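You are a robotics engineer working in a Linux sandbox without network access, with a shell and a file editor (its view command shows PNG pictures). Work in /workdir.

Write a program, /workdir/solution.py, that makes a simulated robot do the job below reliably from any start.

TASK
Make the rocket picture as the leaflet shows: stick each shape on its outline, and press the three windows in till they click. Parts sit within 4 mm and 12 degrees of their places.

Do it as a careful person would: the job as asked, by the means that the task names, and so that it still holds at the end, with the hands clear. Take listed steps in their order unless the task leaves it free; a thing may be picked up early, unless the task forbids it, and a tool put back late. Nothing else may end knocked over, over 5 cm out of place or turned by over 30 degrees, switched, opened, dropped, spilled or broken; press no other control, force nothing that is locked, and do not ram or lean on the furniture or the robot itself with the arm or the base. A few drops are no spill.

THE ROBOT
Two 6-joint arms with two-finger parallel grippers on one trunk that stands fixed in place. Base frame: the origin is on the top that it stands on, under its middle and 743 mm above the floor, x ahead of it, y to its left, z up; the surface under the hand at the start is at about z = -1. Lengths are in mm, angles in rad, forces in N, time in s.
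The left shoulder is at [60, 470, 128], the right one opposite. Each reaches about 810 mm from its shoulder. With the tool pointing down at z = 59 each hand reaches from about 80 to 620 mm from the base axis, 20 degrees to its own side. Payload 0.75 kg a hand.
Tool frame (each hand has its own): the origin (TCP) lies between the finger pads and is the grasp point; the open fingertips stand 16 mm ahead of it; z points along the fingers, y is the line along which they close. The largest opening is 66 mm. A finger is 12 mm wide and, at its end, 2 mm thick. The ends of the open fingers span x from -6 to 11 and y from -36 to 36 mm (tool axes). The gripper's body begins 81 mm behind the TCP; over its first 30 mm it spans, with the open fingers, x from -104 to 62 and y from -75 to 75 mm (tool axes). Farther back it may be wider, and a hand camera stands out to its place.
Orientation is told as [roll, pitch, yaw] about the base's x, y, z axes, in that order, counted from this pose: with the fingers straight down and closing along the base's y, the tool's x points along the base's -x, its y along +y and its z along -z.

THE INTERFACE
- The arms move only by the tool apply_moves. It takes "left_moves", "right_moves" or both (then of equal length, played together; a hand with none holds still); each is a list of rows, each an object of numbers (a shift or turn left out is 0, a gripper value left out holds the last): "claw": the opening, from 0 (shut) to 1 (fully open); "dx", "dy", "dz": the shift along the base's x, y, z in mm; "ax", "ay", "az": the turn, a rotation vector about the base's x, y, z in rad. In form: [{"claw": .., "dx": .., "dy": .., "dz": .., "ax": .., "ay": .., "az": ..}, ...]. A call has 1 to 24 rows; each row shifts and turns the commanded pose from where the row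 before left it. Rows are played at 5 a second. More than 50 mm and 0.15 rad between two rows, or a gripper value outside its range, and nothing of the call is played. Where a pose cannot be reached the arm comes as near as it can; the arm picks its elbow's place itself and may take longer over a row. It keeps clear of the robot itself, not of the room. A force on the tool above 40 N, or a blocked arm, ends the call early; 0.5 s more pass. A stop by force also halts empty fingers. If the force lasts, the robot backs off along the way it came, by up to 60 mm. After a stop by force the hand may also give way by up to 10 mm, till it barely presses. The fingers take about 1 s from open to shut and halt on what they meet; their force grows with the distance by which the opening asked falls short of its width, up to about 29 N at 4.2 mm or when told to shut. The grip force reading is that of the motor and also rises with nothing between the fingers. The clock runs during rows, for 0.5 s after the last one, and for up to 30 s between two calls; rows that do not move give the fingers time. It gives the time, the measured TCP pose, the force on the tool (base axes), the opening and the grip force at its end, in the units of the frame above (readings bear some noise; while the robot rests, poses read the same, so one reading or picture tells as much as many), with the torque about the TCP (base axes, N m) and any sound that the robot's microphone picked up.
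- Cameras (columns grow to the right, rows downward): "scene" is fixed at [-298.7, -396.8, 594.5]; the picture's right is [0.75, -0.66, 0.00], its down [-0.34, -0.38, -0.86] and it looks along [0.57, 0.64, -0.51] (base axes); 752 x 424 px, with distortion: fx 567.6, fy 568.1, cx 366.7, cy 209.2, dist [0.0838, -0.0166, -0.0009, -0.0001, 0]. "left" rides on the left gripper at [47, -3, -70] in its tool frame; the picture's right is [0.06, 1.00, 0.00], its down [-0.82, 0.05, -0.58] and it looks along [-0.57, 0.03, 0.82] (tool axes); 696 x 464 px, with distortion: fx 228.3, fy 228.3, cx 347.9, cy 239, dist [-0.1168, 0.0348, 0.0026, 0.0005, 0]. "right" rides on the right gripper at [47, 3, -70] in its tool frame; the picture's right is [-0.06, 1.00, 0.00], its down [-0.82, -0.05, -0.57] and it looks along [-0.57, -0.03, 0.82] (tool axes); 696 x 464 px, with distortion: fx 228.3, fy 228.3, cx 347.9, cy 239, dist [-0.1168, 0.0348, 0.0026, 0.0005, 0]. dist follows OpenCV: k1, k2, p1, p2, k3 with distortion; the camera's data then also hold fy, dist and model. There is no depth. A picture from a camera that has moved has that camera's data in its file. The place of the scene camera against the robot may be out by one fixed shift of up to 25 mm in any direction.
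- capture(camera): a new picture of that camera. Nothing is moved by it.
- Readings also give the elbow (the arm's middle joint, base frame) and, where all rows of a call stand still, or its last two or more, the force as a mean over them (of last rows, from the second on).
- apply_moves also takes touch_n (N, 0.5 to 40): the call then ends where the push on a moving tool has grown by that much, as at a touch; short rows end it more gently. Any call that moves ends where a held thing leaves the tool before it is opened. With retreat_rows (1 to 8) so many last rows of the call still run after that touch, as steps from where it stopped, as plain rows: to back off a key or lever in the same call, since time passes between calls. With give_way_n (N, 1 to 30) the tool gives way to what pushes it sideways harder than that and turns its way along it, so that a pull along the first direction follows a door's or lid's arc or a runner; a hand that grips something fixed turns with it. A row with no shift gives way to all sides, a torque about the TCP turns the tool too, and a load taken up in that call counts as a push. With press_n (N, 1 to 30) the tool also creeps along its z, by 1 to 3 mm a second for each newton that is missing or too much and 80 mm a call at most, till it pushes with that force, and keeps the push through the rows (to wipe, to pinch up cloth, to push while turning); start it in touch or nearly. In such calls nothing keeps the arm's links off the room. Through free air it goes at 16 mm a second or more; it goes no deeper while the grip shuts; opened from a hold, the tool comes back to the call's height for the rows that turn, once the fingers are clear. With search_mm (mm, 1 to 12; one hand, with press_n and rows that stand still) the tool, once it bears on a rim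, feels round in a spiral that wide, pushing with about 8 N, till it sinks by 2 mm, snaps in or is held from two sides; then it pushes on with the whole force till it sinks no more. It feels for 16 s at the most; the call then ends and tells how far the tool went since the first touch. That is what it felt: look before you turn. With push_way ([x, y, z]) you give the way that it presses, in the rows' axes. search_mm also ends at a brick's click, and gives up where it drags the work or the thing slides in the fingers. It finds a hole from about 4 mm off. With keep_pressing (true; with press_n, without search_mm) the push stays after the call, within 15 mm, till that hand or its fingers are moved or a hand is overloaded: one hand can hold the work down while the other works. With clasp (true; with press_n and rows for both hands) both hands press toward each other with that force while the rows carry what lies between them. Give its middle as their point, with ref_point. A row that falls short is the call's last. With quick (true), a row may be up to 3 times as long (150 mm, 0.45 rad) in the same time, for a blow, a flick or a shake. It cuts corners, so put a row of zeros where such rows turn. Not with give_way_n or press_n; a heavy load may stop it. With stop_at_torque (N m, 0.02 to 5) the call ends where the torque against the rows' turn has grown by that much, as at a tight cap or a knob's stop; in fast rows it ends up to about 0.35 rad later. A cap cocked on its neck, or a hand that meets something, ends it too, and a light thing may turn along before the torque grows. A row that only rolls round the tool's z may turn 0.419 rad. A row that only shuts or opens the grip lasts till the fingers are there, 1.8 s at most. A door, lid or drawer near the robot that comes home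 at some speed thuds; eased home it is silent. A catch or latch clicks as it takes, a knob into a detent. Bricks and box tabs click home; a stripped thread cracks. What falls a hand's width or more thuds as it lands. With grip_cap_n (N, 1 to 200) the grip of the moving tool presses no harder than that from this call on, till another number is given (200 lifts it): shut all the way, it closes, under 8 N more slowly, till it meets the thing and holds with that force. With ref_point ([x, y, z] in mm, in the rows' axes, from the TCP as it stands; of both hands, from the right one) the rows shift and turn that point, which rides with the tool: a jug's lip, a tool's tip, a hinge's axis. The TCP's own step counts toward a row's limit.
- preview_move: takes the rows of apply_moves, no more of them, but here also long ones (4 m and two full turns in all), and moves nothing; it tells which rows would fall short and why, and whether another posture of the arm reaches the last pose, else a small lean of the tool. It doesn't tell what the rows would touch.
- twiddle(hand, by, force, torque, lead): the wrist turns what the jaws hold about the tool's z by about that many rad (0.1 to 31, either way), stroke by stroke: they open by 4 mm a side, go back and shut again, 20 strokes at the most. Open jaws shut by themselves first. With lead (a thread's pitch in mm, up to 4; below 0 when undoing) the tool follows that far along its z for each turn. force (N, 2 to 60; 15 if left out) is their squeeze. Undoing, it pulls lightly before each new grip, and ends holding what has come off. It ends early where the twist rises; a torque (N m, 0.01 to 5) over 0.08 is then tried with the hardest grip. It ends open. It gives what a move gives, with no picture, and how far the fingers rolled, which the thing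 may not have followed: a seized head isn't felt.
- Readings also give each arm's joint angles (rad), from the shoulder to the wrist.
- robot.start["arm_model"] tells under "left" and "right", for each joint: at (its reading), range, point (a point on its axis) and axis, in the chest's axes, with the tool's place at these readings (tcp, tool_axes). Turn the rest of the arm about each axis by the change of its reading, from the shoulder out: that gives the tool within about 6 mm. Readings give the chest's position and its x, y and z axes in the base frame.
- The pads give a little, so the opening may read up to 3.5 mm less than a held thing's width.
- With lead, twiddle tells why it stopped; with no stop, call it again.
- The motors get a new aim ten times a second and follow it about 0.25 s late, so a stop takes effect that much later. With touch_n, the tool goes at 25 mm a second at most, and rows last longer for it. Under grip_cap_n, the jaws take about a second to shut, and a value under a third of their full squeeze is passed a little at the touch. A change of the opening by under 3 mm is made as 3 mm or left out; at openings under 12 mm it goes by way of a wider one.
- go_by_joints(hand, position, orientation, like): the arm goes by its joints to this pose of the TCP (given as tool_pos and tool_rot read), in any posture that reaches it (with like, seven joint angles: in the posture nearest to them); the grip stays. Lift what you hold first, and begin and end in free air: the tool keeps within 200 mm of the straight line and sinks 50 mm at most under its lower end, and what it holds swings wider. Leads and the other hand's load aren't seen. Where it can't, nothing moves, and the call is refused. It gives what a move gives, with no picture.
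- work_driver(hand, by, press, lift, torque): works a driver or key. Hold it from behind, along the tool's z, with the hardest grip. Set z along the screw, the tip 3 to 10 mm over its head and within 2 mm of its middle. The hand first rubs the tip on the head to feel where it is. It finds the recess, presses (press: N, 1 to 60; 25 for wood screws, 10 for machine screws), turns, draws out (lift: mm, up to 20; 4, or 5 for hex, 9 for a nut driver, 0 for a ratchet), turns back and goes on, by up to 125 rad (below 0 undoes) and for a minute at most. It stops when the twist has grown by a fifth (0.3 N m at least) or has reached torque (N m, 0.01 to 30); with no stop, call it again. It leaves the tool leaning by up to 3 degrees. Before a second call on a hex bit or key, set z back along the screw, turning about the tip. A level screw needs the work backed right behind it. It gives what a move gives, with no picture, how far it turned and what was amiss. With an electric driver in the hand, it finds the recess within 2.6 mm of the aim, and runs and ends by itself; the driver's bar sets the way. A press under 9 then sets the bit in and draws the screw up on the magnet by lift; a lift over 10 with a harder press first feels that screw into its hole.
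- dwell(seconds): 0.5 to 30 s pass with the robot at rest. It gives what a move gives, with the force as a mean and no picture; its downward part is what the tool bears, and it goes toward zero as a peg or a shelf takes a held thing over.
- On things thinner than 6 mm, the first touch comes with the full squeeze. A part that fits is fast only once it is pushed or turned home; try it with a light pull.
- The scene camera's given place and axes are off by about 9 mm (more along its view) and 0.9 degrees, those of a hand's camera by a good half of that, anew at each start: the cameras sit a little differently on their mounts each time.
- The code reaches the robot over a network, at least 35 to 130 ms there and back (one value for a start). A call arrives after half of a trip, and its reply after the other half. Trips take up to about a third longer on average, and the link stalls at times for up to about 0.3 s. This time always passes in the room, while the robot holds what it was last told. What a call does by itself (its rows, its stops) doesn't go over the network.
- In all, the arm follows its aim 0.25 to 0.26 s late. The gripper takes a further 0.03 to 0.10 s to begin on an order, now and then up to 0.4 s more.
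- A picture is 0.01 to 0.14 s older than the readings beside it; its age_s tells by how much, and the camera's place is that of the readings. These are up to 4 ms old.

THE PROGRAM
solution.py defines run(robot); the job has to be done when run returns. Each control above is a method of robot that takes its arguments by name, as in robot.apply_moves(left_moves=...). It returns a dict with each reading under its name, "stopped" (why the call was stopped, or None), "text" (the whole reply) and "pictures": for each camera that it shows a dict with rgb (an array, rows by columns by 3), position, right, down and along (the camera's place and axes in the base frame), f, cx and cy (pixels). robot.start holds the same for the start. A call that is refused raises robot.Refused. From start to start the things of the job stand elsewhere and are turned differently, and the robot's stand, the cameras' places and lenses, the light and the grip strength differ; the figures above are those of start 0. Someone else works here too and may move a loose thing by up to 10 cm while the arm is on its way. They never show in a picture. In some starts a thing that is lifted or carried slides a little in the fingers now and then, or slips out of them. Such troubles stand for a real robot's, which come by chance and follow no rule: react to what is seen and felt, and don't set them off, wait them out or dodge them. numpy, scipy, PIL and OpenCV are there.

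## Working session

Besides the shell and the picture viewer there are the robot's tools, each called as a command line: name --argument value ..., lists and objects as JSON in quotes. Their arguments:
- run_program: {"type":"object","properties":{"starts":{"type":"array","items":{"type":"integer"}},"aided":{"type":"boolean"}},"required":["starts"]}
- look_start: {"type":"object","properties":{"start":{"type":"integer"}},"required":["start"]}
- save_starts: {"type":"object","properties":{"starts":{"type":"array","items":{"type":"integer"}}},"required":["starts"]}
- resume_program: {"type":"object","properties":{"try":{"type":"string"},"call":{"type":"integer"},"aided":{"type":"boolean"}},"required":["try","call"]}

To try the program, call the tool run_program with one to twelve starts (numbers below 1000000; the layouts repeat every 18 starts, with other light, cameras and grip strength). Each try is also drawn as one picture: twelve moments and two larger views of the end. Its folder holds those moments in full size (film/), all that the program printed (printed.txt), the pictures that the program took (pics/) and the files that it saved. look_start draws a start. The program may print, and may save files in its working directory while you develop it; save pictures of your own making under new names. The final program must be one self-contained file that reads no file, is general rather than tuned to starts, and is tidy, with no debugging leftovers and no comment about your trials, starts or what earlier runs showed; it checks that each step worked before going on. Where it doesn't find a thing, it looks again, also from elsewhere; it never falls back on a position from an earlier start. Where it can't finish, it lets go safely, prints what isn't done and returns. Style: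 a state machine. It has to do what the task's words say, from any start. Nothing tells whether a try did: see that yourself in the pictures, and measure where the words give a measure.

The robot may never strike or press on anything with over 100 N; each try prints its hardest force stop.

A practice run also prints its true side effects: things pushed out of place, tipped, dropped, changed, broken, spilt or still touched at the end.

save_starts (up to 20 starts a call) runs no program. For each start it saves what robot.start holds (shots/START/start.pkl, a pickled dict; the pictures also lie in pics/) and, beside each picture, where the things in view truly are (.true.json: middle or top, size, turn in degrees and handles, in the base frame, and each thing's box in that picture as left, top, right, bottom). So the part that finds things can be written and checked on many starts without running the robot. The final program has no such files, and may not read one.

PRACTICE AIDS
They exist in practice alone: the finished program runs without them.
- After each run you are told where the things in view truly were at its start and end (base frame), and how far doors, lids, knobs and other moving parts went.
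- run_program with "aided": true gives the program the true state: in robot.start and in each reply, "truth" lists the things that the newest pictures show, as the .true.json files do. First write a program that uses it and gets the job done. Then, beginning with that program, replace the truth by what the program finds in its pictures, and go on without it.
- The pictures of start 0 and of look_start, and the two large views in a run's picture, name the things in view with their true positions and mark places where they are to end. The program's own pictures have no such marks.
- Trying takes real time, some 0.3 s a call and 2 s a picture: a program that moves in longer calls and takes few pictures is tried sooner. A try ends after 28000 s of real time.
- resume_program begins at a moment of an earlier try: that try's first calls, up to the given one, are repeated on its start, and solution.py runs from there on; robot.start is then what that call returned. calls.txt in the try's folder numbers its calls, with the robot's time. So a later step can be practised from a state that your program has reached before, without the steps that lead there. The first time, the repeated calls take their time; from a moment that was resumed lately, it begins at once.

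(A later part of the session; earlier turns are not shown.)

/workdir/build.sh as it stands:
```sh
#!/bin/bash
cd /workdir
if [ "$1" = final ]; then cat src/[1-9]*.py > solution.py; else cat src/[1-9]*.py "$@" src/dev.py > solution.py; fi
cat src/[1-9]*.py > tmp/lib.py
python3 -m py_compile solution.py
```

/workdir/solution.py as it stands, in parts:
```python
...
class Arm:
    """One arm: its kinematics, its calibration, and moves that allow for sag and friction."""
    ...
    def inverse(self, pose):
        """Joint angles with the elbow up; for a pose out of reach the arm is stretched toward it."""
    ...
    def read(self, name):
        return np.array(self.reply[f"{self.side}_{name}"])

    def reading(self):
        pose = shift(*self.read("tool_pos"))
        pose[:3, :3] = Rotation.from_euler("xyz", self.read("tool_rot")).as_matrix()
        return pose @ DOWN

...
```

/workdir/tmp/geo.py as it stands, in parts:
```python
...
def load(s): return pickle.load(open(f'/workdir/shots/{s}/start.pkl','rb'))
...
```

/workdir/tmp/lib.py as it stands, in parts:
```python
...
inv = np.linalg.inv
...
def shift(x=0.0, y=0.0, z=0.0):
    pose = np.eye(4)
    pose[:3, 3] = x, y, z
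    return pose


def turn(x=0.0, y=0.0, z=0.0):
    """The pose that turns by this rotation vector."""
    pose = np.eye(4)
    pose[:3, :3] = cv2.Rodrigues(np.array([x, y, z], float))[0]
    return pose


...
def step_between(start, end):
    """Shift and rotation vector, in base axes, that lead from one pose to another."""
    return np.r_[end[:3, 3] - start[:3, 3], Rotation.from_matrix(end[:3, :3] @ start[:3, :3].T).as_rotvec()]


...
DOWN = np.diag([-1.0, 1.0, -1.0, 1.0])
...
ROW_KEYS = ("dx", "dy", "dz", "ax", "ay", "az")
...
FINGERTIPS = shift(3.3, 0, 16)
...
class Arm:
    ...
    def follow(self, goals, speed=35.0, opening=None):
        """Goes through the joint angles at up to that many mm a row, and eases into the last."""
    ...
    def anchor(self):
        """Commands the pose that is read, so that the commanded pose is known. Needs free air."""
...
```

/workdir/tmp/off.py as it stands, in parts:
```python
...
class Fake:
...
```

```bash
cd /workdir && cat src/3_vision.py
```

```text
# ------------------------------------------------------------------------------------------------ vision

BRIGHTER = np.full(3, 0.58)
MAT_HUES, WOOD_HUES = (222, 250), (27, 42)

# A finger's blade and root as half-spaces (a, b, c, d) with a x + b y + c z <= d, in tool axes with y counted
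# outward from the inner face of the fingertip, and the edges that outline the blade in the hand's camera.
FINGER_SOLIDS = [np.array([[0, 0, 1, 16.4], [1, 0, 0.21, 12.0], [-1, 0, 0.362, 7.8], [0, -1, -0.101, -1.3],
                           [0, 1, 0.42, 9.8]]),
                 np.array([[0, 0, 1, -26], [1, 0, 0.21, 12.5], [-1, 0, 0, 40], [0, -1, 0, -5], [0, 1, 0, 42]])]
FINGER_EDGES = np.array([[[14.0, 14.0, -12], [8.6, 3.2, 14]], [[6.0, 0, 16], [0.5, 0, 16]],
                         [[-2.3, 0.2, 14], [-22.5, 5.9, -42]]])


def camera_pose(data):
    left, _, right = np.linalg.svd(np.array([data["right"], data["down"], data["along"]]).T)
    pose = shift(*data["position"])
    pose[:3, :3] = left @ right
    return pose


def sample(image, pixels, mode=cv2.INTER_LINEAR):
    return cv2.remap(image, pixels.astype(np.float32), None, mode, borderMode=cv2.BORDER_REPLICATE)


class Picture:
    """A picture of a hand's camera, with the state of the arm when it was taken."""

    def __init__(self, data, arm):
        self.data, self.arm = data, arm
        self.raw = cv2.GaussianBlur(np.asarray(data["rgb"], np.float32), (0, 0), 0.7)
        self.read_joints = arm.inverse(camera_pose(data) @ inv(arm.drawn_mount))
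        self.opening = float(arm.read("opening"))
        self.refresh()

    def refresh(self):
        """Takes over the arm's present calibration."""
        self.rgb = self.raw * self.arm.gains
        self.tool = self.arm.forward(self.read_joints + self.arm.zero)
        self.camera = self.tool @ self.arm.mount

    def project(self, points):
        local = (points - self.camera[:3, 3]) @ self.camera[:3, :3]
        depth = np.maximum(local[..., 2], 1e-3)
        x, y = np.clip(local[..., 0] / depth, -3, 3), np.clip(local[..., 1] / depth, -3, 3)
        k1, k2, p1, p2, k3 = self.data.get("dist", np.zeros(5))
        square = x * x + y * y
        radial = 1 + square * (k1 + square * (k2 + square * k3))
        across = x * radial + 2 * p1 * x * y + p2 * (square + 2 * x * x)
        down = y * radial + 2 * p2 * x * y + p1 * (square + 2 * y * y)
        return np.stack([self.data["f"] * across + self.data["cx"],
                         self.data.get("fy", self.data["f"]) * down + self.data["cy"]], -1)

    def frames(self, pixels):
        return ((pixels > 3) & (pixels < np.array(self.raw.shape[1::-1]) - 4)).all(-1)

    def shows(self, points):
        """Which points lie in the picture and not behind a finger."""
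        shown = self.frames(self.project(points))
        rays = carry(inv(self.tool), points[shown]) - self.arm.mount[:3, 3]
        free = np.ones(len(rays), bool)
        for mirror in ([1, 1, 1], [1, -1, 1]):
            eye = self.arm.mount[:3, 3] * mirror - [0, self.opening / 2, 0]
            for solid in FINGER_SOLIDS:
                rate = solid[:, :3] @ (rays * mirror).T + 1e-9
                entry = (solid[:, 3] - solid[:, :3] @ eye)[:, None] / rate
                free &= np.where(rate < 0, entry, 0).max(0) >= np.where(rate > 0, entry, 1).min(0)
        shown[shown] = free
        return shown

    def from_above(self, grid):
        """The picture as it lies on the grid's plane, and where it shows that plane."""
        return sample(self.rgb, self.project(grid.points)), self.shows(grid.points)


class Grid:
    """A level raster: its columns run along x and its rows along y."""

    def __init__(self, low, high, z, cell):
        self.low, self.cell = np.array(low, float), cell
        x, y = np.meshgrid(np.arange(low[0], high[0], cell), np.arange(low[1], high[1], cell))
        self.points = np.stack([x, y, np.full(x.shape, float(z))], -1)

    def place(self, cells):
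        return self.low + np.array(cells) * self.cell


def grid_round(place, half, z, cell):
    return Grid(np.array(place[:2]) - half, np.array(place[:2]) + half + cell / 2, z, cell)


def table_grid(z, cell):
    return Grid((-100, -520), (640, 720), z, cell)


def coloured(rgb, hues, saturation=0.33, value=45):
    hsv = cv2.cvtColor(rgb, cv2.COLOR_RGB2HSV)
    return ((hsv[..., 0] - hues[0]) % 360 < hues[1] - hues[0]) & (hsv[..., 1] > saturation) & (hsv[..., 2] > value)


def marks(points, directions, tint=(0, 0, 0), line=False):
    """Rows of features to look for: point, direction, tint, and whether it is a thin line or an edge.

    An edge has more of the tint on its left as the camera sees it; without a tint any change of colour counts.
    """
    return np.column_stack([points, directions, np.tile([*tint, line], (len(points), 1))])


def moved_marks(pose, rows):
    return np.column_stack([carry(pose, rows[:, :3]), rows[:, 3:6] @ pose[:3, :3].T, rows[:, 6:]])


def behind_prism(kind, pose, eye, points, margin):
    """Which points a part at this pose hides from the eye."""
    eye, points = carry(inv(pose), eye), carry(inv(pose), points)
    hidden = np.zeros(len(points), bool)
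    for z in np.linspace(0, kind.height, 4):
        entry = points + (eye - points) * ((z - points[:, 2:]) / (eye[2] - points[:, 2:]))
        near = (points[:, 2] < z + 0.5) & (norm(entry[:, :2], axis=1) < kind.radius + margin)
        hidden[near] |= polygon_distance(kind.outline, entry[near]) < margin
    return hidden


def part_marks(picture, kind, pose, shaded=False):
    """The edges of a part that face the camera, in the part's frame. In the hand's shade, only its silhouette."""
    eye = carry(inv(pose), picture.camera[:3, 3])
    flat, ways = along_polygon(kind.outline, 2, {BODY: 5, WINDOW: 0}.get(kind, 1.5))
    facing = ((eye[:2] - flat) * ways[:, ::-1] * [1, -1]).sum(1) > 0
    open_foot = facing & ~behind_prism(kind, np.eye(4), eye, lifted(flat), -0.2)
    flat = flat + kind.bevel * ways[:, ::-1] * [-1, 1]
    top, bottom, directions = lifted(flat, kind.height - kind.bevel), lifted(flat, kind.bevel), lifted(ways)
    pixels = picture.project(carry(pose, top))
    along = picture.project(carry(pose, top + directions)) - pixels
    wall = picture.project(carry(pose, bottom)) - pixels
    wide = abs(along[:, 0] * wall[:, 1] - along[:, 1] * wall[:, 0]) > 3 * norm(along, axis=1)
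    brink, hue = facing & wide & (not shaded), kind.tint * (kind.hues is not None)
    return np.vstack([marks(top[~facing], directions[~facing], hue if shaded else kind.tint),
                      marks(top[brink], directions[brink], BRIGHTER),
                      marks(bottom[open_foot], directions[open_foot], hue)])


def print_marks():
    rows = []
    for kind, place in OUTLINES:
        flat, ways = along_polygon(kind.outline, 2.5, 5 if kind is BODY else 2)
        rows.append(moved_marks(place, marks(lifted(flat), lifted(ways), BRIGHTER, line=True)))
    rows = np.vstack(rows)
    seam = (abs(rows[:, 1] - 69) < 2) & (abs(rows[:, 0]) < 28)
    return rows[~seam]


PRINT_MARKS = print_marks()


def board_marks(picture, pose):
    """The board's print, and its rim, which is darker in blue than the mat or the table."""
    eye = carry(inv(pose), picture.camera[:3, 3])
    flat, ways = along_polygon(BOARD, 5, 8)
    facing = ((eye[:2] - flat) * ways[:, ::-1] * [1, -1]).sum(1) > 0
    rim = marks(np.column_stack([flat, -BOARD_THICKNESS * facing]), lifted(ways), (0, 0, -1))
    return np.vstack([PRINT_MARKS, rim])


@dataclass
class Fit:
    """Where a thing was found, how many of its features in view lie there, and their share."""
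    pose: np.ndarray
    count: int = 0
    share: float = 0.0
    misfit: float = np.inf
    information: np.ndarray = None


def find_marks(picture, rows, reach):
    """Looks for features across their direction. Gives which were found, where, and the normals."""
    pixels = picture.project(rows[:, :3])
    along = picture.project(rows[:, :3] + 0.2 * rows[:, 3:6]) - pixels
    normals = along[:, ::-1] * [-1, 1] / (norm(along, axis=1, keepdims=True) + 1e-9)
    offsets = np.arange(-reach - 3, reach + 3.1, 0.5)
    spots = pixels[:, None] + offsets[:, None] * normals[:, None]
    side = normals[:, None, ::-1] * [-1, 1]
    profile = (sample(picture.rgb, spots + side, cv2.INTER_CUBIC) + sample(picture.rgb, spots - side, cv2.INTER_CUBIC)) / 2
    tint, line = rows[:, None, 6:9], rows[:, 9:] > 0
    fall = profile[:, 3:-7] - profile[:, 7:-3]
    level = (profile * tint).sum(2)
    ridge = level[:, 5:-5] - (level[:, :-10] + level[:, 10:]) / 2
    strength = np.where(line, ridge, np.where(tint.any(2), (fall * tint).sum(2), norm(fall, axis=2)))
    before, peak, after = strength[:, :-2], strength[:, 1:-1], strength[:, 2:]
    offsets = offsets[6:-6]
    lopsided = line & (abs(level[:, :-10] - level[:, 10:]) > 1.5 * ridge)[:, 1:-1]
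    merit = np.where((peak >= before) & (peak > after) & (peak > np.where(line, 9, 5)) & ~lopsided,
                     np.sqrt(abs(peak)) * np.exp(-(offsets / reach) ** 2), 0)
    best = np.arange(len(rows)), merit.argmax(1)
    bend = np.maximum(2 * peak[best] - before[best] - after[best], 1e-6)
    distance = offsets[best[1]] + 0.25 * (after[best] - before[best]) / bend
    return merit[best] > 0, pixels + normals * distance[:, None], normals


def fit_pose(picture, marks_at, guess, spread, reaches=(6, 4, 3, 2), pivot=np.eye(4), others=(), masked=True):
    """Moves a pose until its features lie on those of the picture.

    spread is how far the guess may be off (shift and turn, in the axes of the pivot, which rides on the thing);
    others are the kinds and poses of parts that may hide it.
    """
    prior = np.diag(1 / np.square(spread))
    probes = np.array([0.01, 0.01, 0.01, 1e-4, 1e-4, 1e-4])
    change, back = np.zeros(6), inv(pivot)

    def pose_at(vector):
        return guess @ pivot @ pose_of(vector) @ back

    for reach in reaches:
        local = marks_at(pose_at(change))
        rows = moved_marks(pose_at(change), local)
        shown = picture.shows(rows[:, :3]) if masked else picture.frames(picture.project(rows[:, :3]))
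        for kind, pose in others:
            shown &= ~behind_prism(kind, pose, picture.camera[:3, 3], rows[:, :3], 2.5)
        if shown.sum() < 8:
            return Fit(guess)
        found, spots, normals = find_marks(picture, rows[shown], reach)
        if found.sum() < 8:
            return Fit(guess)
        points, spots, normals = local[shown][found, :3], spots[found], normals[found]
        gaps = np.array([((spots - picture.project(carry(pose_at(change + probe), points))) * normals).sum(1)
                         for probe in (np.zeros(6), *np.diag(probes))])
        slopes, gap = (gaps[0] - gaps[1:]).T / probes, gaps[0]
        for scale in reach * np.array([0.6, 0.4, 0.3, 0.25, 0.25]):
            weights = 1 / (1 + (gap / scale) ** 2) ** 2 / (0.6 * reach) ** 2
            information = slopes.T @ (slopes * weights[:, None])
            step = np.linalg.solve(information + prior, slopes.T @ (weights * gaps[0]) - prior @ change)
            gap = gaps[0] - slopes @ step
        change = change + step
    close = int((abs(gap) < 1).sum())
    return Fit(pose_at(change), close, close / shown.sum(), np.mean(np.minimum(gap ** 2, 0.5)), information)


def fit_mount(pictures):
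    """The camera's pose in the tool's frame, from the outline of the open fingers in several pictures."""
    picture = Picture(pictures[0].data, pictures[0].arm)
    brightest = np.max([each.rgb.max(2) for each in pictures], 0)
    picture.rgb = np.dstack([brightest] * 3)
    rows = []
    for side in (1, -1):
        for start, end in (FINGER_EDGES + [0, picture.opening / 2, 0]) * [1, side, 1]:
            count = round(norm(end - start) / 3) + 6
            way = (end - start) / norm(end - start) * side
            rows.append(marks(np.linspace(start, end, count), np.tile(way, (count, 1)), -BRIGHTER))
    rows = np.vstack(rows)
    shifts = np.mgrid[-21:22:1.5, -18:19:1.5, -21:22:1.5].reshape(3, -1).T
    pixels = picture.project(carry(picture.tool, rows[:, :3] + shifts[:, None]))
    along = picture.project(carry(picture.tool, rows[:, :3] + rows[:, 3:6] + shifts[:, None])) - pixels
    outward = 5 * along[..., ::-1] * [-1, 1] / norm(along, axis=2, keepdims=True).clip(1e-9)
    level = np.log(cv2.GaussianBlur(brightest, (0, 0), 2) + 10)
    contrast = (sample(level, pixels + outward) - sample(level, pixels - outward)).clip(-0.8, 0.8).mean(1)
    fit = fit_pose(picture, lambda pose: rows, picture.tool @ shift(*shifts[contrast.argmax()]),
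                   [5, 5, 5, 0.008, 0.008, 0.008], (10, 6, 4, 2, 2), picture.arm.mount, masked=False)
    return inv(fit.pose) @ picture.camera, fit.share


def grey_gains(pictures):
    """Gains for red, green and blue that make the table grey."""
    grid = Grid((20, -330), (430, 480), 0, 5)
    colours = np.vstack([rgb[shown] for rgb, shown in (picture.from_above(grid) for picture in pictures)])
    pale = colours[(colours.min(1) > 0.6 * colours.max(1)) & (colours.max(1) < 250)]
    table = np.median(pale[pale.mean(1) > 0.7 * np.percentile(pale.mean(1), 90)], 0)
    return table.mean() / table


def search_board(picture, z):
    """Finds the board anywhere in a picture by its print, even where the camera's pose is some degrees off."""
    grey = picture.rgb.mean(2)
    ground = cv2.morphologyEx(grey, cv2.MORPH_OPEN, np.ones((7, 7)))
    lines = np.clip((grey - ground - 6) / 15, 0, 1) * (cv2.dilate(ground, np.ones((7, 7))) < 125)
    grid = table_grid(z, 1.5)
    plan = sample(lines.astype(np.float32), picture.project(grid.points)) * picture.shows(grid.points)
    plan = cv2.GaussianBlur(plan, (0, 0), 2)[::2, ::2]
    half, matches = 45, []
    for angle in np.radians(np.arange(0, 360, 4)):
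        cells = np.round(carry(turn(z=angle), PRINT_MARKS[:, :3])[:, :2] / 3).astype(int) + half
        pattern = np.zeros((2 * half + 1, 2 * half + 1), np.float32)
        np.add.at(pattern, (cells[:, 1], cells[:, 0]), 1)
        pattern = cv2.GaussianBlur(pattern, (0, 0), 1) - cv2.GaussianBlur(pattern, (0, 0), 4)
        _, score, _, cell = cv2.minMaxLoc(cv2.filter2D(plan, -1, pattern, borderType=cv2.BORDER_CONSTANT))
        matches.append((score, angle, *grid.place(2 * np.array(cell))))
    fits = [fit_pose(picture, lambda pose: PRINT_MARKS, shift(x, y, z) @ turn(z=angle),
                     [30, 30, 25, 0.08, 0.08, 0.1], (10, 8, 6, 4, 3, 2, 2))
            for _, angle, x, y in sorted(matches, reverse=True)[:4]]
    return max(fits, key=lambda fit: fit.count)


def calibrate(arms, sightings):
    """Sets the joints' zeros so that all sightings agree on one level board. Gives its pose and the misfits.

    A sighting is a picture, the board's pose in that camera, and the information on that pose.
    """
    floor = np.diag(np.square([0.8, 0.8, 1.0, 0.003, 0.003, 0.002]))
    whiteners = [np.linalg.cholesky(inv(floor + inv(information) / 2)).T for _, _, information in sightings]
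    zero_spread = np.tile(np.radians([1, 1, 1, 2.5, 2.5, 2.5]), len(arms))

    def board_of(values):
        return shift(*values[:3]) @ turn(z=values[3])

    def misfits(values):
        zeros = dict(zip(arms, values[4:].reshape(-1, 6)))
        return np.array([whitener @ vector_of(
            inv(picture.arm.forward(picture.read_joints + zeros[picture.arm]) @ picture.arm.mount @ seen)
            @ board_of(values)) for (picture, seen, _), whitener in zip(sightings, whiteners)])

    last = sightings[-1][0].camera @ sightings[-1][1]
    values = np.concatenate([last[:3, 3], [heading(last)], *[arm.zero for arm in arms]])
    for loss in ("linear", "cauchy"):
        values = least_squares(lambda v: np.r_[misfits(v).ravel(), v[4:] / zero_spread, v[2] / 5], values,
                               x_scale="jac", loss=loss, f_scale=3, max_nfev=30).x
    for arm, zero in zip(arms, values[4:].reshape(-1, 6)):
        arm.zero = zero
    return board_of(values), norm(misfits(values), axis=1)


def silhouette(kind, angle, eye, grid):
    """The cells of the grid that a part in its middle covers, its walls included. The grid lies on its top."""
    top = carry(turn(z=angle), lifted(kind.outline))[:, :2] + grid.points[..., :2].mean((0, 1))
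    to_foot = (eye[:2] - top) * kind.height / (eye[2] - grid.points[0, 0, 2] + kind.height)
    mask = np.zeros(grid.points.shape[:2], np.uint8)
    for share in np.linspace(0, 1, 5):
        corners = (top + share * to_foot - grid.low) / grid.cell
        cv2.fillPoly(mask, [np.round(16 * corners).astype(np.int32)], 1, shift=4)
    return mask


def match_shape(picture, kind, place, z):
    """The pose near a place at which the part's silhouette best covers its colour, and how well (1 at most)."""
    cell, matches = kind.radius / 20, []
    window, wide = (grid_round(place, cells * cell, z + kind.height, cell) for cells in (40, 52))
    rgb, shown = picture.from_above(wide)
    mask = (rgb.max(2) < 115) & ~coloured(rgb, MAT_HUES, 0.2) if kind is SLAB else coloured(rgb, kind.hues, 0.28)
    votes = np.where(mask, 1, -1).astype(np.float32) * shown
    for angle in np.arange(0, 2 * np.pi / kind.symmetry, min(0.14, 8 / kind.radius)):
        inside = silhouette(kind, angle, picture.camera[:3, 3], window)
        border = cv2.dilate(inside, np.ones((9, 9))) - inside
        pattern = (inside / inside.sum() - border / border.sum()).astype(np.float32) / 2
        _, score, _, corner = cv2.minMaxLoc(cv2.matchTemplate(votes, pattern, cv2.TM_CCORR))
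        matches.append((score, angle, *wide.place(np.array(corner) + 40)))
    score, angle, x, y = max(matches)
    return shift(x, y, z) @ turn(z=angle), score


def shape_guesses(picture, kind, grid, plan, z):
    """Rough poses for the patches of the part's colour that have its size and shape."""
    rgb, shown = plan
    _, _, stats, middles = cv2.connectedComponentsWithStats((coloured(rgb, kind.hues) & shown).astype(np.uint8))
    sizes = stats[1:, cv2.CC_STAT_AREA] * grid.cell ** 2 / cv2.contourArea(kind.outline.astype(np.float32))
    matches = [match_shape(picture, kind, grid.place(middle), z)
               for middle in middles[1:][(sizes > 0.5) & (sizes < 3)]]
    return [(pose, score) for pose, score in matches if score > 0.55]


def disc_guesses(grid, plan, z):
    """Rough poses for the grey patches that are brighter or pinker than the ground all round a window's rim."""
    rgb, shown = plan
    levels = np.log(cv2.GaussianBlur(rgb, (0, 0), 1) + 5) @ np.array([[10, 22], [0, -44], [0, 22]], np.float32)
    cells = np.stack(np.meshgrid(np.arange(rgb.shape[1]), np.arange(rgb.shape[0])), -1).astype(np.float32)
    score, top = 0, [levels[..., 0]] * 4
    for way in ring([1 / grid.cell], 16).astype(np.float32):
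        inner, outer = sample(levels, cells + 9 * way), sample(levels, cells + 14.5 * way)
        top.append(inner[..., 0])
        score += np.clip(np.maximum(*cv2.split(inner - outer)), -1, 1) / 16
    score = (score - 0.2 * np.std(top, 0)) * (shown & (rgb.min(2) > np.maximum(0.82 * rgb.max(2), 70)))
    peaks = (score > 0.72) & (score == cv2.dilate(score, np.ones((11, 11))))
    return [(shift(*grid.points[row, column, :2], z), score[row, column]) for row, column in np.argwhere(peaks)]


def fit_part(picture, kind, guess, spread, reaches=(6, 4, 3, 2), others=(), shaded=False):
    spread = np.array(spread) * [1, 1, 1, 1, 1, 1e-3 if kind is WINDOW else 1]
    return fit_pose(picture, lambda pose: part_marks(picture, kind, pose, shaded), guess, spread, reaches, others=others)


def fit_tilted(picture, kind, fit, others=()):
    """Tries whether a part that fits badly lies aslant."""
    middle = shift(z=kind.height / 2)
    tilted = [fit_part(picture, kind, fit.pose @ middle @ turn(*tilt) @ inv(middle), [3, 3, 3, 0.1, 0.1, 0.1],
                       (4, 3, 2, 2), others) for tilt in ring([0.18], 4)]
    return max([fit] + tilted, key=lambda each: each.share + 0.2 * (each is fit))


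def find_parts(picture, grid, z, kinds=KINDS):
    """The parts that lie at about this height on the grid, each as its kind, its fit and a score."""
    plan, found = picture.from_above(grid), []
    eye = picture.camera[:3, 3]
    plan[1][norm(grid.points[..., :2] - eye[:2], axis=2) > 1.5 * (eye[2] - z)] = False
    for kind in kinds:
        guesses = disc_guesses(grid, plan, z) if kind is WINDOW else shape_guesses(picture, kind, grid, plan, z)
        for guess, score in guesses:
            reach = max(2, round(800 / norm(guess[:3, 3] - eye)))
            fits = [fit_part(picture, kind, guess @ turn(z=angle), [5, 5, 2, 0.02, 0.02, 0.2],
                             (reach, max(2, reach // 2), 2, 2), shaded=shaded)
                    for angle in (0, np.pi)[:1 + (kind is FLAME)] for shaded in (False, True)[:1 + (kind is WINDOW)]]
            fit = max(fits, key=lambda each: each.share - each.misfit)
            if fit.share < 0.7:
                fit = fit_tilted(picture, kind, fit)
            if fit.share > 0.6:
                found.append((kind, fit, score * fit.share))
    return found
```

```bash
cd /workdir && cat src/dev.py dg.sh tmp/sub.py; ls runs | tail -5; ls runs/019*; cat tmp/off.py | head -60; cat tmp/p1.py
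```

```text
# ---- dev wrapper
import pickle as _pk, threading as _th, os as _os, time as _tm, traceback as _tb
np.set_printoptions(precision=2, suppress=True, linewidth=200)
class _Rec:
    def __init__(s, robot):
        s._r = robot; s.start = robot.start; s.Refused = robot.Refused; s.n = 0
        s.log = [dict(n=0, call='start', kw={}, r=s._strip(robot.start))]
    def _strip(s, r):
        r = dict(r)
        r['pictures'] = {c: {k: v for k, v in p.items() if k != 'rgb'} for c, p in r.get('pictures', {}).items()}
        return r
    def __getattr__(s, name):
        def f(**kw):
            r = getattr(s._r, name)(**kw); s.n += 1
            s.log.append(dict(n=s.n, call=name, kw=kw, r=s._strip(r)))
            ex = {k: v for k, v in r.items() if not k.startswith(('left_', 'right_', 'chest', 'left joints', 'right joints')) and k not in ('time', 'text', 'pictures', 'truth') and v}
            if ex: dbg('  >>', ex)
            for c, p in r.get('pictures', {}).items():
                p['n'] = s.n; s.log[-1]['png'] = cv2.imencode('.png', p['rgb'])[1]
            return r
        return f
_run = run
_f = None
def dbg(*a):
    print(f'[{REC.n}]', *a, file=_f, flush=True)
def dbg_cal(job):
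    _pk.dump(dict({a.side: (a.mount, a.zero, a.gains) for a in job.arms}, board=job.scene.board), open('cal.pkl', 'wb'))
    dbg([(p.kind.name, p.pose[:2, 3].round().tolist(), round(float(p.score), 1)) for p in job.scene.loose])
def _judge(T):
    b = [t for t in T if 'board' in t[0]][0]; B = shift(*b[1:4]) @ turn(z=np.radians(b[4])); o = []; ok = 0
    for t in T:
        r = inv(B) @ shift(*t[1:4]) @ turn(z=np.radians(t[4])); c = t[0][0]; r = r @ shift(y={'s': -1.81, 'n': -7.75}.get(c, 0))
        G = {'r': [BODY_PLACE], 'n': [shift(y=85.5)], 'f': [p for _, p in OUTLINES[:4]], 's': [shift(*p) for p in STARS.values()], 'w': [shift(y=8 + y) for y in SOCKETS]}.get(c)
        if not G: continue
        g = min(G, key=lambda g: apart(g, r)); e = apart(g, r); a = np.degrees(abs(wrapped(heading(r) - heading(g), 2 * np.pi / {'r': 2, 'n': 3, 's': 5, 'w': 1e6}.get(c, 1))))
        good = e < 4 and a < 12 and (13 <= r[2, 3] <= 15.1 if c == 'w' else 6 <= r[2, 3] <= 8); ok += good
        o.append(f"{c}{e:.1f}/{(r[2, 3] if c == 'w' else a):.0f}{'' if good else '!!'}")
    return f'JUDGE {ok}/13 ' + ' '.join(o)
def run(robot):
    global REC, _f
    import _thread
    for sec, fn in ((LIMIT, _thread.interrupt_main), (LIMIT + 60, lambda: _os._exit(1))):
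        t = _th.Timer(sec, fn); t.daemon = True; t.start()
    REC = _Rec(robot); _f = open('dbg.txt', 'w'); t0 = _tm.time()
    try: _run(REC)
    except BaseException: print(_tb.format_exc()[-900:])
    finally:
        if 'truth' in robot.start:
            T = robot.capture(camera='scene')['truth']; _pk.dump(T, open('end.pkl', 'wb')); print(_judge([(t['name'], *t['centre'], t['yaw']) for t in T]))
        dbg('real', round(_tm.time() - t0), 'cpu', round(_tm.process_time())); _pk.dump(REC.log, open('log.pkl', 'wb'))
LIMIT = globals().get('LIMIT', 1500)
#!/bin/bash
# dg.sh dir pattern
grep -E "$2" $1/dbg.txt | cut -c1-220 | sed 's/  */ /g'
def sub(p,*pairs):
    p='/workdir/src/'+p;s=open(p).read()
    for a,b in pairs:
        if isinstance(a,tuple):
            i=s.index(a[0]);j=s.index(a[1],i);s=s[:i]+b+s[j:]
        else:
            assert s.count(a)==1,(p,a,s.count(a));s=s.replace(a,b)
    open(p,'w').write(s)
019_start26
019_start27
019_start28
019_start29
019_start30
runs/019_start25:
cal.pkl
calls.txt
dbg.txt
end.pkl
film
film.png
log.pkl
pics
printed.txt
solution.py

runs/019_start26:
cal.pkl
calls.txt
dbg.txt
end.pkl
film
film.png
log.pkl
pics
printed.txt
solution.py

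runs/019_start27:
cal.pkl
calls.txt
dbg.txt
end.pkl
film
film.png
log.pkl
pics
printed.txt
solution.py

runs/019_start28:
cal.pkl
calls.txt
dbg.txt
end.pkl
film
film.png
log.pkl
pics
printed.txt
solution.py

runs/019_start29:
cal.pkl
calls.txt
dbg.txt
end.pkl
film
film.png
log.pkl
pics
printed.txt
solution.py

runs/019_start30:
cal.pkl
calls.txt
dbg.txt
end.pkl
film
film.png
log.pkl
pics
printed.txt
solution.py
import sys,glob,pickle,time;sys.path.insert(0,'/workdir/tmp')
exec(compile(''.join(open(f).read() for f in sorted(glob.glob('/workdir/src/[1-9]*.py'))),'/workdir/tmp/lib.py','exec'))
dbg=lambda *a:None
np.set_printoptions(precision=2,suppress=True,linewidth=200)
class Fake:
    def __init__(s,start): s.start=start
def loadlog(d):
    log=pickle.load(open(d+'/log.pkl','rb'))
    for l in log:
        if 'png' in l:
            for p in l['r']['pictures'].values(): p['rgb']=cv2.imdecode(l['png'],1);p['n']=l['n']
    return log
def loadrun(d):
    log=loadlog(d);rb=Fake(log[0]['r']);arms={s:Arm(rb,s) for s in('left','right')};pics=[];truth={}
    for l in log:
        for t in l['r'].get('truth',[]): truth[(t['name'],round(t['centre'][0]/4),round(t['centre'][1]/4))]=t
        if 'left_tool_pos' in l['r']:
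            for a in arms.values(): a.reply=l['r']
        if l['call']=='capture' and l['kw']['camera']!='scene':
            c=l['kw']['camera'];pics.append(Picture(l['r']['pictures'][c],arms[c]))
    return arms,pics,list(truth.values())
def tpose(t): return shift(*t['centre'])@turn(z=np.radians(t['yaw']))
def calibrated(d):
    arms,pics,truth=loadrun(d);c=pickle.load(open(d+'/cal.pkl','rb'))
    for s,a in arms.items(): a.mount,a.zero,a.gains=c[s]
    for p in pics: p.refresh()
    return arms,pics,truth,c['board']
SURV=sorted(glob.glob('/workdir/runs/00[78]_*'))
def montage(ims,c,f='/workdir/tmp/a.png'):
    H=max(i.shape[0] for i in ims);W=max(i.shape[1] for i in ims)
    ims=[np.pad(np.clip(i,0,255).astype(np.uint8),((0,H-i.shape[0]),(0,W-i.shape[1]),(0,0))) for i in ims]
    while len(ims)%c: ims.append(0*ims[0])
    cv2.imwrite(f,np.vstack([np.hstack(ims[i:i+c]) for i in range(0,len(ims),c)])[:,:,::-1])
def gauge(truth,board):
    B=tpose([t for t in truth if t['name']=='picture board'][0])@shift(z=2);return board@inv(B)
def jointlog(d):
    """per apply_moves call: n, side, joints before, aims (joint space per row), joints after, wrench"""
    log=pickle.load(open(d+'/log.pkl','rb'));rb=Fake(log[0]['r']);arms={s:Arm(rb,s) for s in('left','right')};out=[]
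    for l in log[1:]:
        if l['call']=='go_by_joints': a=arms[l['kw']['hand']];a.aim=a.reading()
        if l['call']=='apply_moves':
            s='left' if 'left_moves' in l['kw'] else 'right';a=arms[s];q0=a.inverse(a.reading());A=[]
            for r in l['kw'][s+'_moves']: a.aim=stepped(a.aim,np.array([r.get(k,0) for k in ROW_KEYS]));A.append(a.inverse(a.aim))
            a.reply=l['r'];out.append((l['n'],a,q0,np.array(A),a.inverse(a.reading()),np.r_[a.read('wrist_force'),a.read('ft_torque')*1000],a.read('joint angles')[[0,1,3,4,5,6]]))
        if 'left_tool_pos' in l['r']:
            for a in arms.values(): a.reply=l['r']
    return out
from off import *
def work(d):
    t0=time.time();arms,pics,truth,board=calibrated(d);A=list(arms.values());G=gauge(truth,board)
    j=Job(A[0].robot);j.arms=A;j.scene=sc=Scene(board,pics,A);j.planner=Planner(sc,A);sc.take_stock(pics,j.wanted())
    o=f"{d[-2:]} n={len(sc.loose)} minscore {min(p.score for p in sc.loose):.2f} maxerr {max(min(apart(G@tpose(t),p.pose) for t in truth) for p in sc.loose):.0f} "
    for k in range(20):
        st=j.choose()
        if st is State.FINISH:break
        p=j.plan
        if st is State.SEARCH: o+=f' {j.step.kind.name[:2]}:NONE';j.step.done=True;continue
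        o+=f" {j.step.kind.name[:2]}:{p.arm.side[0]}{p.cost:.0f}{'' if p.final else 'R'}{'/%.1f'%slant(p.grip@DOWN) if slant(p.grip@DOWN)>.1 else ''}"
        j.part.pose=p.goal
        if p.final: sc.loose.remove(j.part);j.part.pose=inv(board)@p.goal;sc.stuck.append(j.part);j.step.done=True
    return o+f' {time.time()-t0:.0f}s'
from multiprocessing import Pool
cv2.setNumThreads(1)
for o in Pool(2).imap(work,SURV):print(o)
```

```bash
cd /workdir && nproc; ./dg.sh runs/019_start26 '.' | sed -n 1,200p | grep -n -B14 -A8 'robot.s body' | head -70; cat runs/019_start26/printed.txt | head
```

```text
2
95-[96] CHECK flame
96-[98] board [-0.01 -0.54 -0.1 -0.09 0.14 0.13] 324 0.97
97-[98] placed [-1.31 0.07 -0.02] 0.4 53 1.0 0.0
98-[98] TICK_OFF flame
99-[98] CHOOSE flame
100-[99] plans [(3.8, True)]
101-[99] INSPECT flame
102-[101] travel [-2.62 -1.21 -0.92 -0.25 0.46 0.02]
103-[102] seen flame [-0.14 1.31 -1.04 0.06 -0.14 0.27] 0.68
104-[103] travel [-1.84 0.25 -1.81 -0.08 0.18 -0.02]
105-[104] seen flame [-0.21 -0.56 -0.5 -0.02 0. -0.38] 0.9
106-[104] seen blue star [-2.38 -3.44 -2.16 -0.18 0.21 0.03] 0.65
107-[104] crossing [0.15 0.49 1.97] 0.15 0.4
108-[104] PICK flame
109:[105] >> {'left hand out of reach, approached as far as the arm can': "row 5 (row 5: the arm would meet the robot's body; short by 4.0 mm and 0.0 rad)"}
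110-[105] descend [ -2.34 -0.65 -24.47]
111-[106] descend [ 1.68 0.16 -22.15]
112-[107] descend [ -0.06 0.52 -20.98]
113-[108] descend [ -0.24 -0.04 -19.19]
114-[109] descend [ 0.08 -0.74 -16.99]
115-[109] !! stopped the hand is held up
116-[109] RECOVER flame
117-[111] CHOOSE flame
118-[112] plans [(3.6, True)]
119-[112] INSPECT flame
120-[113] travel [ 1.62 0.78 1.32 -0.04 -0.26 0.11]
121-[114] seen flame [ 0.36 1.08 -0.47 0.21 -0.15 0.35] 0.72
122-[115] travel [-1.63 -0.32 -0.7 -0.02 0.42 0.18]
123-[116] seen flame [-0.49 -0.9 -0.04 0.01 -0.1 -0.2 ] 0.91
124-[116] seen blue star [-0.85 -0.97 -0.81 -0.26 0.29 -0.1 ] 0.63
125-[116] crossing [0.14 0.67 2.35] 0.1 0.5
126-[116] PICK flame
127:[117] >> {'left hand out of reach, approached as far as the arm can': "row 3 (row 3: the arm would meet the robot's body; short by 3.0 mm and 0.0 rad)"}
128-[117] descend [ -2.05 -0.56 -27.2 ]
129-[118] descend [ 2.27 0.29 -24.48]
130-[119] descend [ -0.4 0.38 -23.4 ]
131-[120] descend [ -0.41 -1.48 -22.51]
132-[121] descend [ -0.6 0.67 -20.52]
133-[121] !! stopped the hand is held up
134-[121] RECOVER flame
135-[123] CHOOSE flame
136-[124] plans [(3.5, True)]
137-[124] INSPECT flame
138-[125] travel [ 0.5 0.17 0.31 -0.14 -0.26 -0.02]
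139-[126] seen flame [ 0.43 0.84 -0.37 0.23 -0.06 0.22] 0.73
140-[127] travel [-2.34 -0.32 -1.62 -0.08 0.35 -0. ]
141-[128] seen blue star [ 0.12 0.11 0.15 -0.27 0.29 -0.13] 0.65
142-[128] seen flame [-0.35 -0.81 0.09 0.02 -0.08 -0.3 ] 0.9
143-[128] crossing [0.13 0.47 1.77] 0.11 0.0
144-[128] PICK flame
145:[129] >> {'left hand out of reach, approached as far as the arm can': "row 5 (row 5: the arm would meet the robot's body; short by 5.0 mm and 0.0 rad)"}
146-[129] descend [ -3.34 -0.09 -23.01]
147-[130] descend [ 0.78 -0.05 -20.5 ]
148-[131] descend [ 0.53 0.43 -18.82]
149-[132] descend [ 0.47 -0.44 -16.83]
150-[133] descend [ -0.57 -0.02 -15.44]
151-[133] !! stopped the hand is held up
152-[133] RECOVER flame
153-[135] CHOOSE flame
154-[136] plans [(3.5, True)]
155-[136] INSPECT flame
156-[137] travel [ 1.54 0.56 0.91 -0.05 -0.5 -0.16]
157-[138] seen flame [ 0.65 1.11 -0.32 0.3 -0.11 0.27] 0.73
158-[139] travel [-1.89 -0.54 -1.21 -0.1 0.13 0.09]
159-[140] seen blue star [-0.39 -0.17 -0.27 -0.3 0.31 -0.07] 0.68
160-[140] seen flame [-0.54 -0.96 0.1 0.03 -0.15 -0.24] 0.91
161-[140] crossing [0.14 0.69 2.35] 0.08 0.5
162-[140] PICK flame
163:[141] >> {'left hand out of reach, approached as far as the arm can': "row 5 (row 5: the arm would meet the robot's body; short by 5.0 mm and 0.0 rad)"}
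164-[141] descend [ -2.74 -0.12 -21.96]
Stopped in PICK: the hand is held up
Stopped in PICK: the hand is held up
Stopped in PICK: the hand is held up
Stopped in PICK: the hand is held up
Stopped in PICK: the hand is held up
Stopped in PICK: the hand is held up
Stopped in PICK: the hand is held up
Stopped in PICK: the hand is held up
Stopped in PICK: the hand is held up
Stopped in PICK: the hand is held up
```

View /workdir/runs/019_start26/film.png

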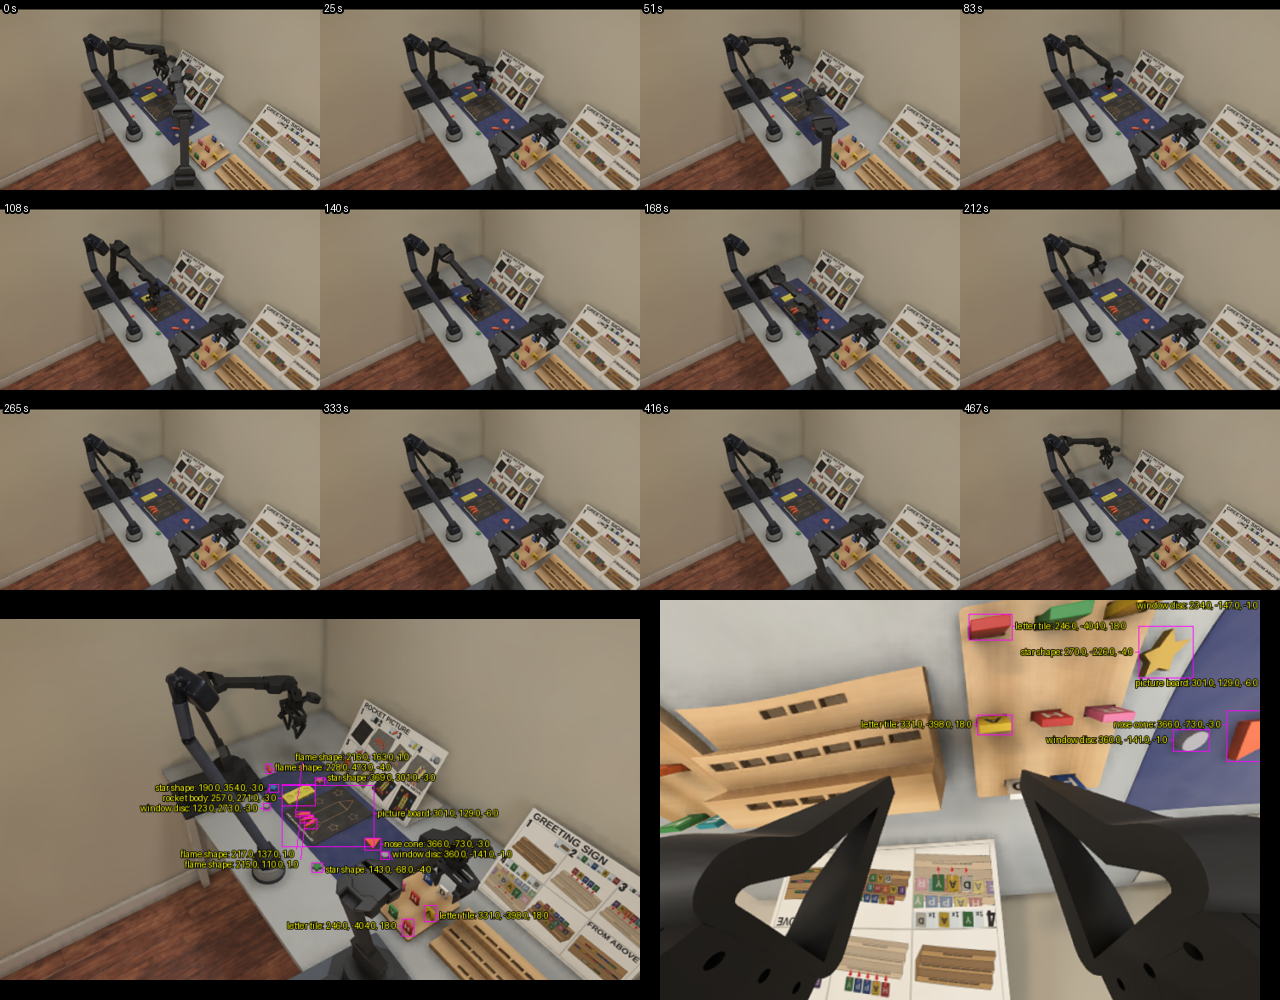

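```bash
cd /workdir/tmp && cat > q20.py <<'E'
from off import *
d='/workdir/runs/019_start26'
log=pickle.load(open(d+'/log.pkl','rb'))
rb=Fake(log[0]['r']);a=Arm(rb,'left')
for l in log[104:110]:
    if l['call']=='apply_moves':
        a.reply=l['r'];print(l['n'],a.reading()[:3].round(2).tolist(),a.inverse(a.reading()),a.read('wrist_force'))
print(log[105]['r']['text'][:900])
E
timeout 100 python3 q20.py; grep -l preview_move /workdir/tmp/*.py /workdir/runs/*/solution.py 2>/dev/null | head
```

```text
105 [[0.13, 0.99, -0.01, 230.0], [0.99, -0.13, 0.04, 470.4], [0.04, -0.01, -1.0, 33.7]] [-0.04 -1.75  2.46  0.05  0.87  1.62] [0.2 0.5 1.3]
106 [[0.13, 0.99, -0.01, 226.1], [0.99, -0.13, 0.04, 469.6], [0.04, -0.02, -1.0, 31.4]] [-0.05 -1.76  2.48  0.05  0.87  1.62] [-0.5 -0.7 -0.4]
107 [[0.13, 0.99, -0.01, 227.8], [0.99, -0.13, 0.04, 469.2], [0.03, -0.02, -1.0, 30.2]] [-0.05 -1.75  2.47  0.05  0.86  1.62] [-0.4 -0.8  0.2]
108 [[0.13, 0.99, -0.01, 228.0], [0.99, -0.13, 0.04, 469.7], [0.03, -0.02, -1.0, 28.4]] [-0.05 -1.74  2.48  0.05  0.85  1.62] [ 0.5  0.3 -0.6]
109 [[0.14, 0.99, -0.01, 227.7], [0.99, -0.14, 0.04, 470.3], [0.04, -0.02, -1.0, 26.2]] [-0.04 -1.73  2.48  0.05  0.84  1.63] [-0.2 -0.4  0.2]
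time: 217.5
left_tool_pos: [230.0, 470.4, 33.7]
left_tool_rot: [-0.012, 0.037, -1.697]
left_wrist_force: [0.2, 0.5, 1.3]
left_ft_torque: [-0.04, 0.02, 0.0]
left_opening: 21.8
left_finger_force: 0.1
left_joint angles: [0.044, -0.38, 0.0, 2.66, -0.051, 0.871, -1.621]
left_elbow: [3.9, 472.0, 429.1]
left hand out of reach, approached as far as the arm can: row 5 (row 5: the arm would meet the robot's body; short by 4.0 mm and 0.0 rad)
right_tool_pos: [330.4, -430.3, 168.9]
right_tool_rot: [-0.001, -0.002, 0.0]
right_wrist_force: [0.3, -0.1, 1.8]
right_ft_torque: [0.01, 0.08, -0.04]
right_opening: 66.1
right_finger_force: 0.0
right_joint angles: [0.148, -0.262, 0.0, 2.049, -0.003, 1.354, 0.148]
right_elbow: [40.0, -472.9, 433.1]
left joints allow a turn about the tool's z of: [1.396, -4.538]
chest position: [0.1, 0.1, 128.0]
chest axes: [[1.0, 0.0, 0.0], [0.0, 1.0, 0.0], [0.0, 0.0, 1.0]]
/workdir/runs/003_start7/solution.py
```

```bash
cd /workdir && grep -n -B3 -A6 preview_move runs/003_start7/solution.py | head -50; head -c 2500 runs/003_start7/printed.txt
```

```text
24-    mv('left',(0,0,-80));cap('left')
25-    mv('left',claw=0.4);cap('left')
26-    mv('left',claw=0.0);cap('left');cap('scene')
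27:    print(robot.preview_move(left_moves=[dict(dx=-250,dy=-40,dz=-50)])['text'])
28:    print(robot.preview_move(left_moves=[dict(dx=600)]))
29-    pickle.dump(log,open('log.pkl','wb'))
/workdir/runs/003_start7 ['Refused', 'start']
{'stopped': None, 'time': 0.0, 'left_tool_pos': [382.6, 166.7, 201.1], 'left_tool_rot': [0.015, 0.017, -0.004], 'left_wrist_force': [-0.6, 0.1, -1.2], 'left_ft_torque': [0.03, 0.02, -0.04], 'left_opening': 66.0, 'left_finger_force': 0.1, 'left_joint angles': [0.754, 0.307, 0.0, 1.248, 0.002, 1.611, 0.749], 'left_elbow': [168.1, 369.2, 396.0], 'right_tool_pos': [313.5, -160.9, 267.5], 'right_tool_rot': [-0.014, 0.012, 0.005], 'right_wrist_force': [0.6, -0.1, -0.3], 'right_ft_torque': [-0.02, -0.03, -0.01], 'right_opening': 66.0, 'right_finger_force': 0.1, 'right_joint angles': [0.883, 0.168, 0.0, 1.225, 0.0, 1.77, 0.878], 'right_elbow': [128.9, -385.8, 413.9], 'chest position': [0.0, -0.1, 128.1], 'chest axes': [[1.0, -0.0003, 0.0], [0.0003, 1.0, 0.0], [0.0, 0.0, 1.0]]}
[{'name': 'picture board', 'centre': [329.0, 65.0, 0.0], 'size': [200.0, 270.0, 4.0], 'yaw': -83.0, 'tilt': 0, 'foot_top_z': [-2.0, 2.0]}, {'name': 'rocket body', 'centre': [318.0, 277.0, 3.0], 'size': [54.0, 120.0, 10.0], 'yaw': -74.0, 'tilt': 0, 'foot_top_z': [-2.0, 8.0]}]
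mv (-50, -150, 0) (0, 0, 0) None t 1.8 [265.4, -308.5, 270.9] [-0.005, 0.009, 0.003] [1.9, 2.0, 1.3] 66.0 0.0 None [] 0.8
time: 1.8
left_tool_pos: [382.8, 167.2, 201.1]
left_tool_rot: [0.017, 0.015, -0.004]
left_wrist_force: [1.1, 0.1, 0.5]
left_ft_torque: [0.01, 0.02, -0.02]
left_opening: 66.0
left_finger_force: 0.1
left_joint angles: [0.754, 0.307, 0.0, 1.248, -0.002, 1.609, 0.749]
left_elbow: [167.0, 368.9, 396.0]
right_tool_pos: [265.4, -308.5, 270.9]
right_tool_rot: [-0.005, 0.009, 0.003]
right_wrist_force: [1.9, 2.0, 1.3]
right_ft_torque: [0.05, -0.06, -0.02]
right_opening: 66.0
right_finger_force: 0.0
right_joint angles: [0.665, -0.309, 0.0, 1.751, 0.002, 1.709, 0.661]
right_elbow: [33.1, -491.0, 431.9]
right joints allow a turn about the tool's z of: [2.269, -3.665]
chest position: [0.0, -0.1, 128.1]
chest axes: [[1.0, 0.0, 0.0], [0.0, 1.0, 0.0], [0.0, 0.0, 1.0]]
['stopped', 'text', 'time', 'left_tool_pos', 'left_tool_rot', 'left_wrist_force', 'left_ft_torque', 'left_opening', 'left_finger_force', 'left_joint angles', 'left_elbow', 'right_tool_pos', 'right_tool_rot', 'right_wrist_force', 'right_ft_torque', 'right_opening', 'right_finger_force', 'right_joint angles', 'right_elbow', "right joints allow a turn about the tool's z of", 'chest position', 'chest axes', 'truth', 'pictures']
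mv (-60, -100, -50) (0, 0, 0) None t 3.3 [322.0, 71.1, 151.1] [0.023, 0.014, -0.007] [
```

```bash
cd /workdir && tail -c 900 runs/003_start7/printed.txt; cat > tmp/e20.py <<'E'

LIMIT = 900
def run(robot):
    import time, pickle
    a = Arm(robot, 'left'); out = []
    a.follow([a.inverse(a.home)]); a.anchor()
    t0 = time.time()
    for (x, y) in [(228, 473), (200, 470), (255, 470), (215, 400), (200, 350), (215, 540), (140, 320), (100, 300), (90, 100), (120, 0), (140, -40)]:
        for yaw in (0, 0.8, -0.8, 1.57, -1.57, 2.4, -2.4):
            for pitch in (0, 0.4, -0.4):
                if time.time() - t0 > 800: break
                g = shift(x, y, -12) @ turn(z=yaw) @ turn(y=pitch) @ DOWN @ inv(FINGERTIPS)
                top = shift(z=92) @ g
                rows = [dict(zip(ROW_KEYS, map(float, step_between(a.aim, top))))] + [dict(dz=-4.0)] * 23
                try: r = robot.preview_move(left_moves=rows)
                except robot.Refused as e: r = dict(text='REF ' + str(e))
                out.append((x, y, yaw, pitch, r['text']))
    pickle.dump(out, open('prev.pkl', 'wb'))
    print(len(out), time.time() - t0, list(r), out[12][4][:700])
E
./build.sh tmp/e20.py
```

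```text
, 34.0, 10.0], 'yaw': -114.0, 'tilt': 3, 'foot_top_z': [-4.0, 8.0]}, {'name': 'star shape', 'centre': [212.0, 344.0, 3.0], 'size': [36.0, 34.0, 10.0], 'yaw': -76.0, 'tilt': 0, 'foot_top_z': [-2.0, 8.0]}, {'name': 'window disc', 'centre': [142.0, 119.0, 3.0], 'size': [24.0, 24.0, 13.0], 'yaw': 126.0, 'tilt': 0, 'foot_top_z': [-4.0, 9.0]}, {'name': 'window disc', 'centre': [360.0, -88.0, 4.0], 'size': [24.0, 24.0, 13.0], 'yaw': 25.0, 'tilt': 0, 'foot_top_z': [-2.0, 11.0]}, {'name': 'window disc', 'centre': [77.0, 21.0, 3.0], 'size': [24.0, 24.0, 13.0], 'yaw': -4.0, 'tilt': 0, 'foot_top_z': [-4.0, 9.0]}, {'name': 'letter tile', 'centre': [286.0, -347.0, 23.0], 'size': [32.0, 8.0, 44.0], 'yaw': -83.0, 'tilt': 0, 'foot_top_z': [1.0, 45.0]}, {'name': 'letter tile', 'centre': [293.0, -409.0, 23.0], 'size': [32.0, 8.0, 44.0], 'yaw': -83.0, 'tilt': 0, 'foot_top_z': [1.0, 45.0]}], 'pictures': {}}
```

run_program --starts '[26]' --aided true

```text
start 26: the program ran to its end; ended at 25 s after 234 calls; force stops 0; side effects: none; picture: runs/020_start26/film.png
truly, at the start (base frame, mm): picture board middle [301.0, 129.0, -6.0], turned -86.0 degrees; rocket body middle [257.0, 271.0, -3.0], turned -84.0 degrees; nose cone middle [366.0, -73.0, -3.0], turned -91.0 degrees; flame shape middle [303.0, 371.0, -3.0], turned -114.0 degrees; flame shape middle [228.0, 473.0, -4.0], turned 174.0 degrees; flame shape middle [49.0, 156.0, -4.0], turned -84.0 degrees; flame shape middle [263.0, -92.0, -3.0], turned 55.0 degrees; star shape middle [270.0, -226.0, -4.0], turned 101.0 degrees; star shape middle [190.0, 354.0, -3.0], turned 92.0 degrees; star shape middle [143.0, -68.0, -4.0], turned -139.0 degrees; star shape middle [369.0, 301.0, -3.0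], turned -68.0 degrees; window disc middle [234.0, -147.0, -1.0], turned 175.0 degrees; window disc middle [360.0, -141.0, -1.0], turned -60.0 degrees; window disc middle [123.0, 273.0, -3.0], turned -109.0 degrees; leaflet middle [573.0, 148.0, 123.0], turned -83.0 degrees; letter tile middle [321.0, -274.0, 18.0], turned -86.0 degrees
truly, at the end (base frame, mm): picture board middle [301.0, 129.0, -6.0], turned -86.0 degrees; rocket body middle [257.0, 271.0, -3.0], turned -84.0 degrees; nose cone middle [366.0, -73.0, -3.0], turned -91.0 degrees; flame shape middle [303.0, 371.0, -3.0], turned -114.0 degrees; flame shape middle [228.0, 473.0, -4.0], turned 174.0 degrees; flame shape middle [49.0, 156.0, -4.0], turned -84.0 degrees; flame shape middle [263.0, -92.0, -3.0], turned 55.0 degrees; star shape middle [270.0, -226.0, -4.0], turned 101.0 degrees; star shape middle [190.0, 354.0, -3.0], turned 92.0 degrees; star shape middle [143.0, -68.0, -4.0], turned -139.0 degrees; star shape middle [369.0, 301.0, -3.0], turned -68.0 degrees; window disc middle [234.0, -147.0, -1.0], turned 175.0 degrees; window disc middle [360.0, -141.0, -1.0], turned -60.0 degrees; window disc middle [123.0, 273.0, -3.0], turned -109.0 degrees; letter tile middle [321.0, -274.0, 18.0], turned -86.0 degrees; letter tile middle [236.0, -280.0, 18.0], turned -86.0 degrees
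231 32.3181631565094 ['stopped', 'text', 'every row is in reach', 'truth', 'pictures'] left hand would fall short: row 14, 15, 16, 17, 18, 19, 20, 21, 22, 23, 24 (row 14: the arm would meet the robot's body; short by 6.0 mm and 0.0 rad; no clear posture reaches the last pose from here; it does with the tool turned by [0.0, 0.262, 0.0] rad about the base axes)
JUDGE 0/13 r150.7/2!! n209.7/5!! f224.9/1!! f309.8/73!! f167.4/29!! f179.8/114!! s283.3/29!! s193.3/34!! s187.2/19!! s100.3/18!! w276.4/5!! w273.5/5!! w208.0/3!!
```

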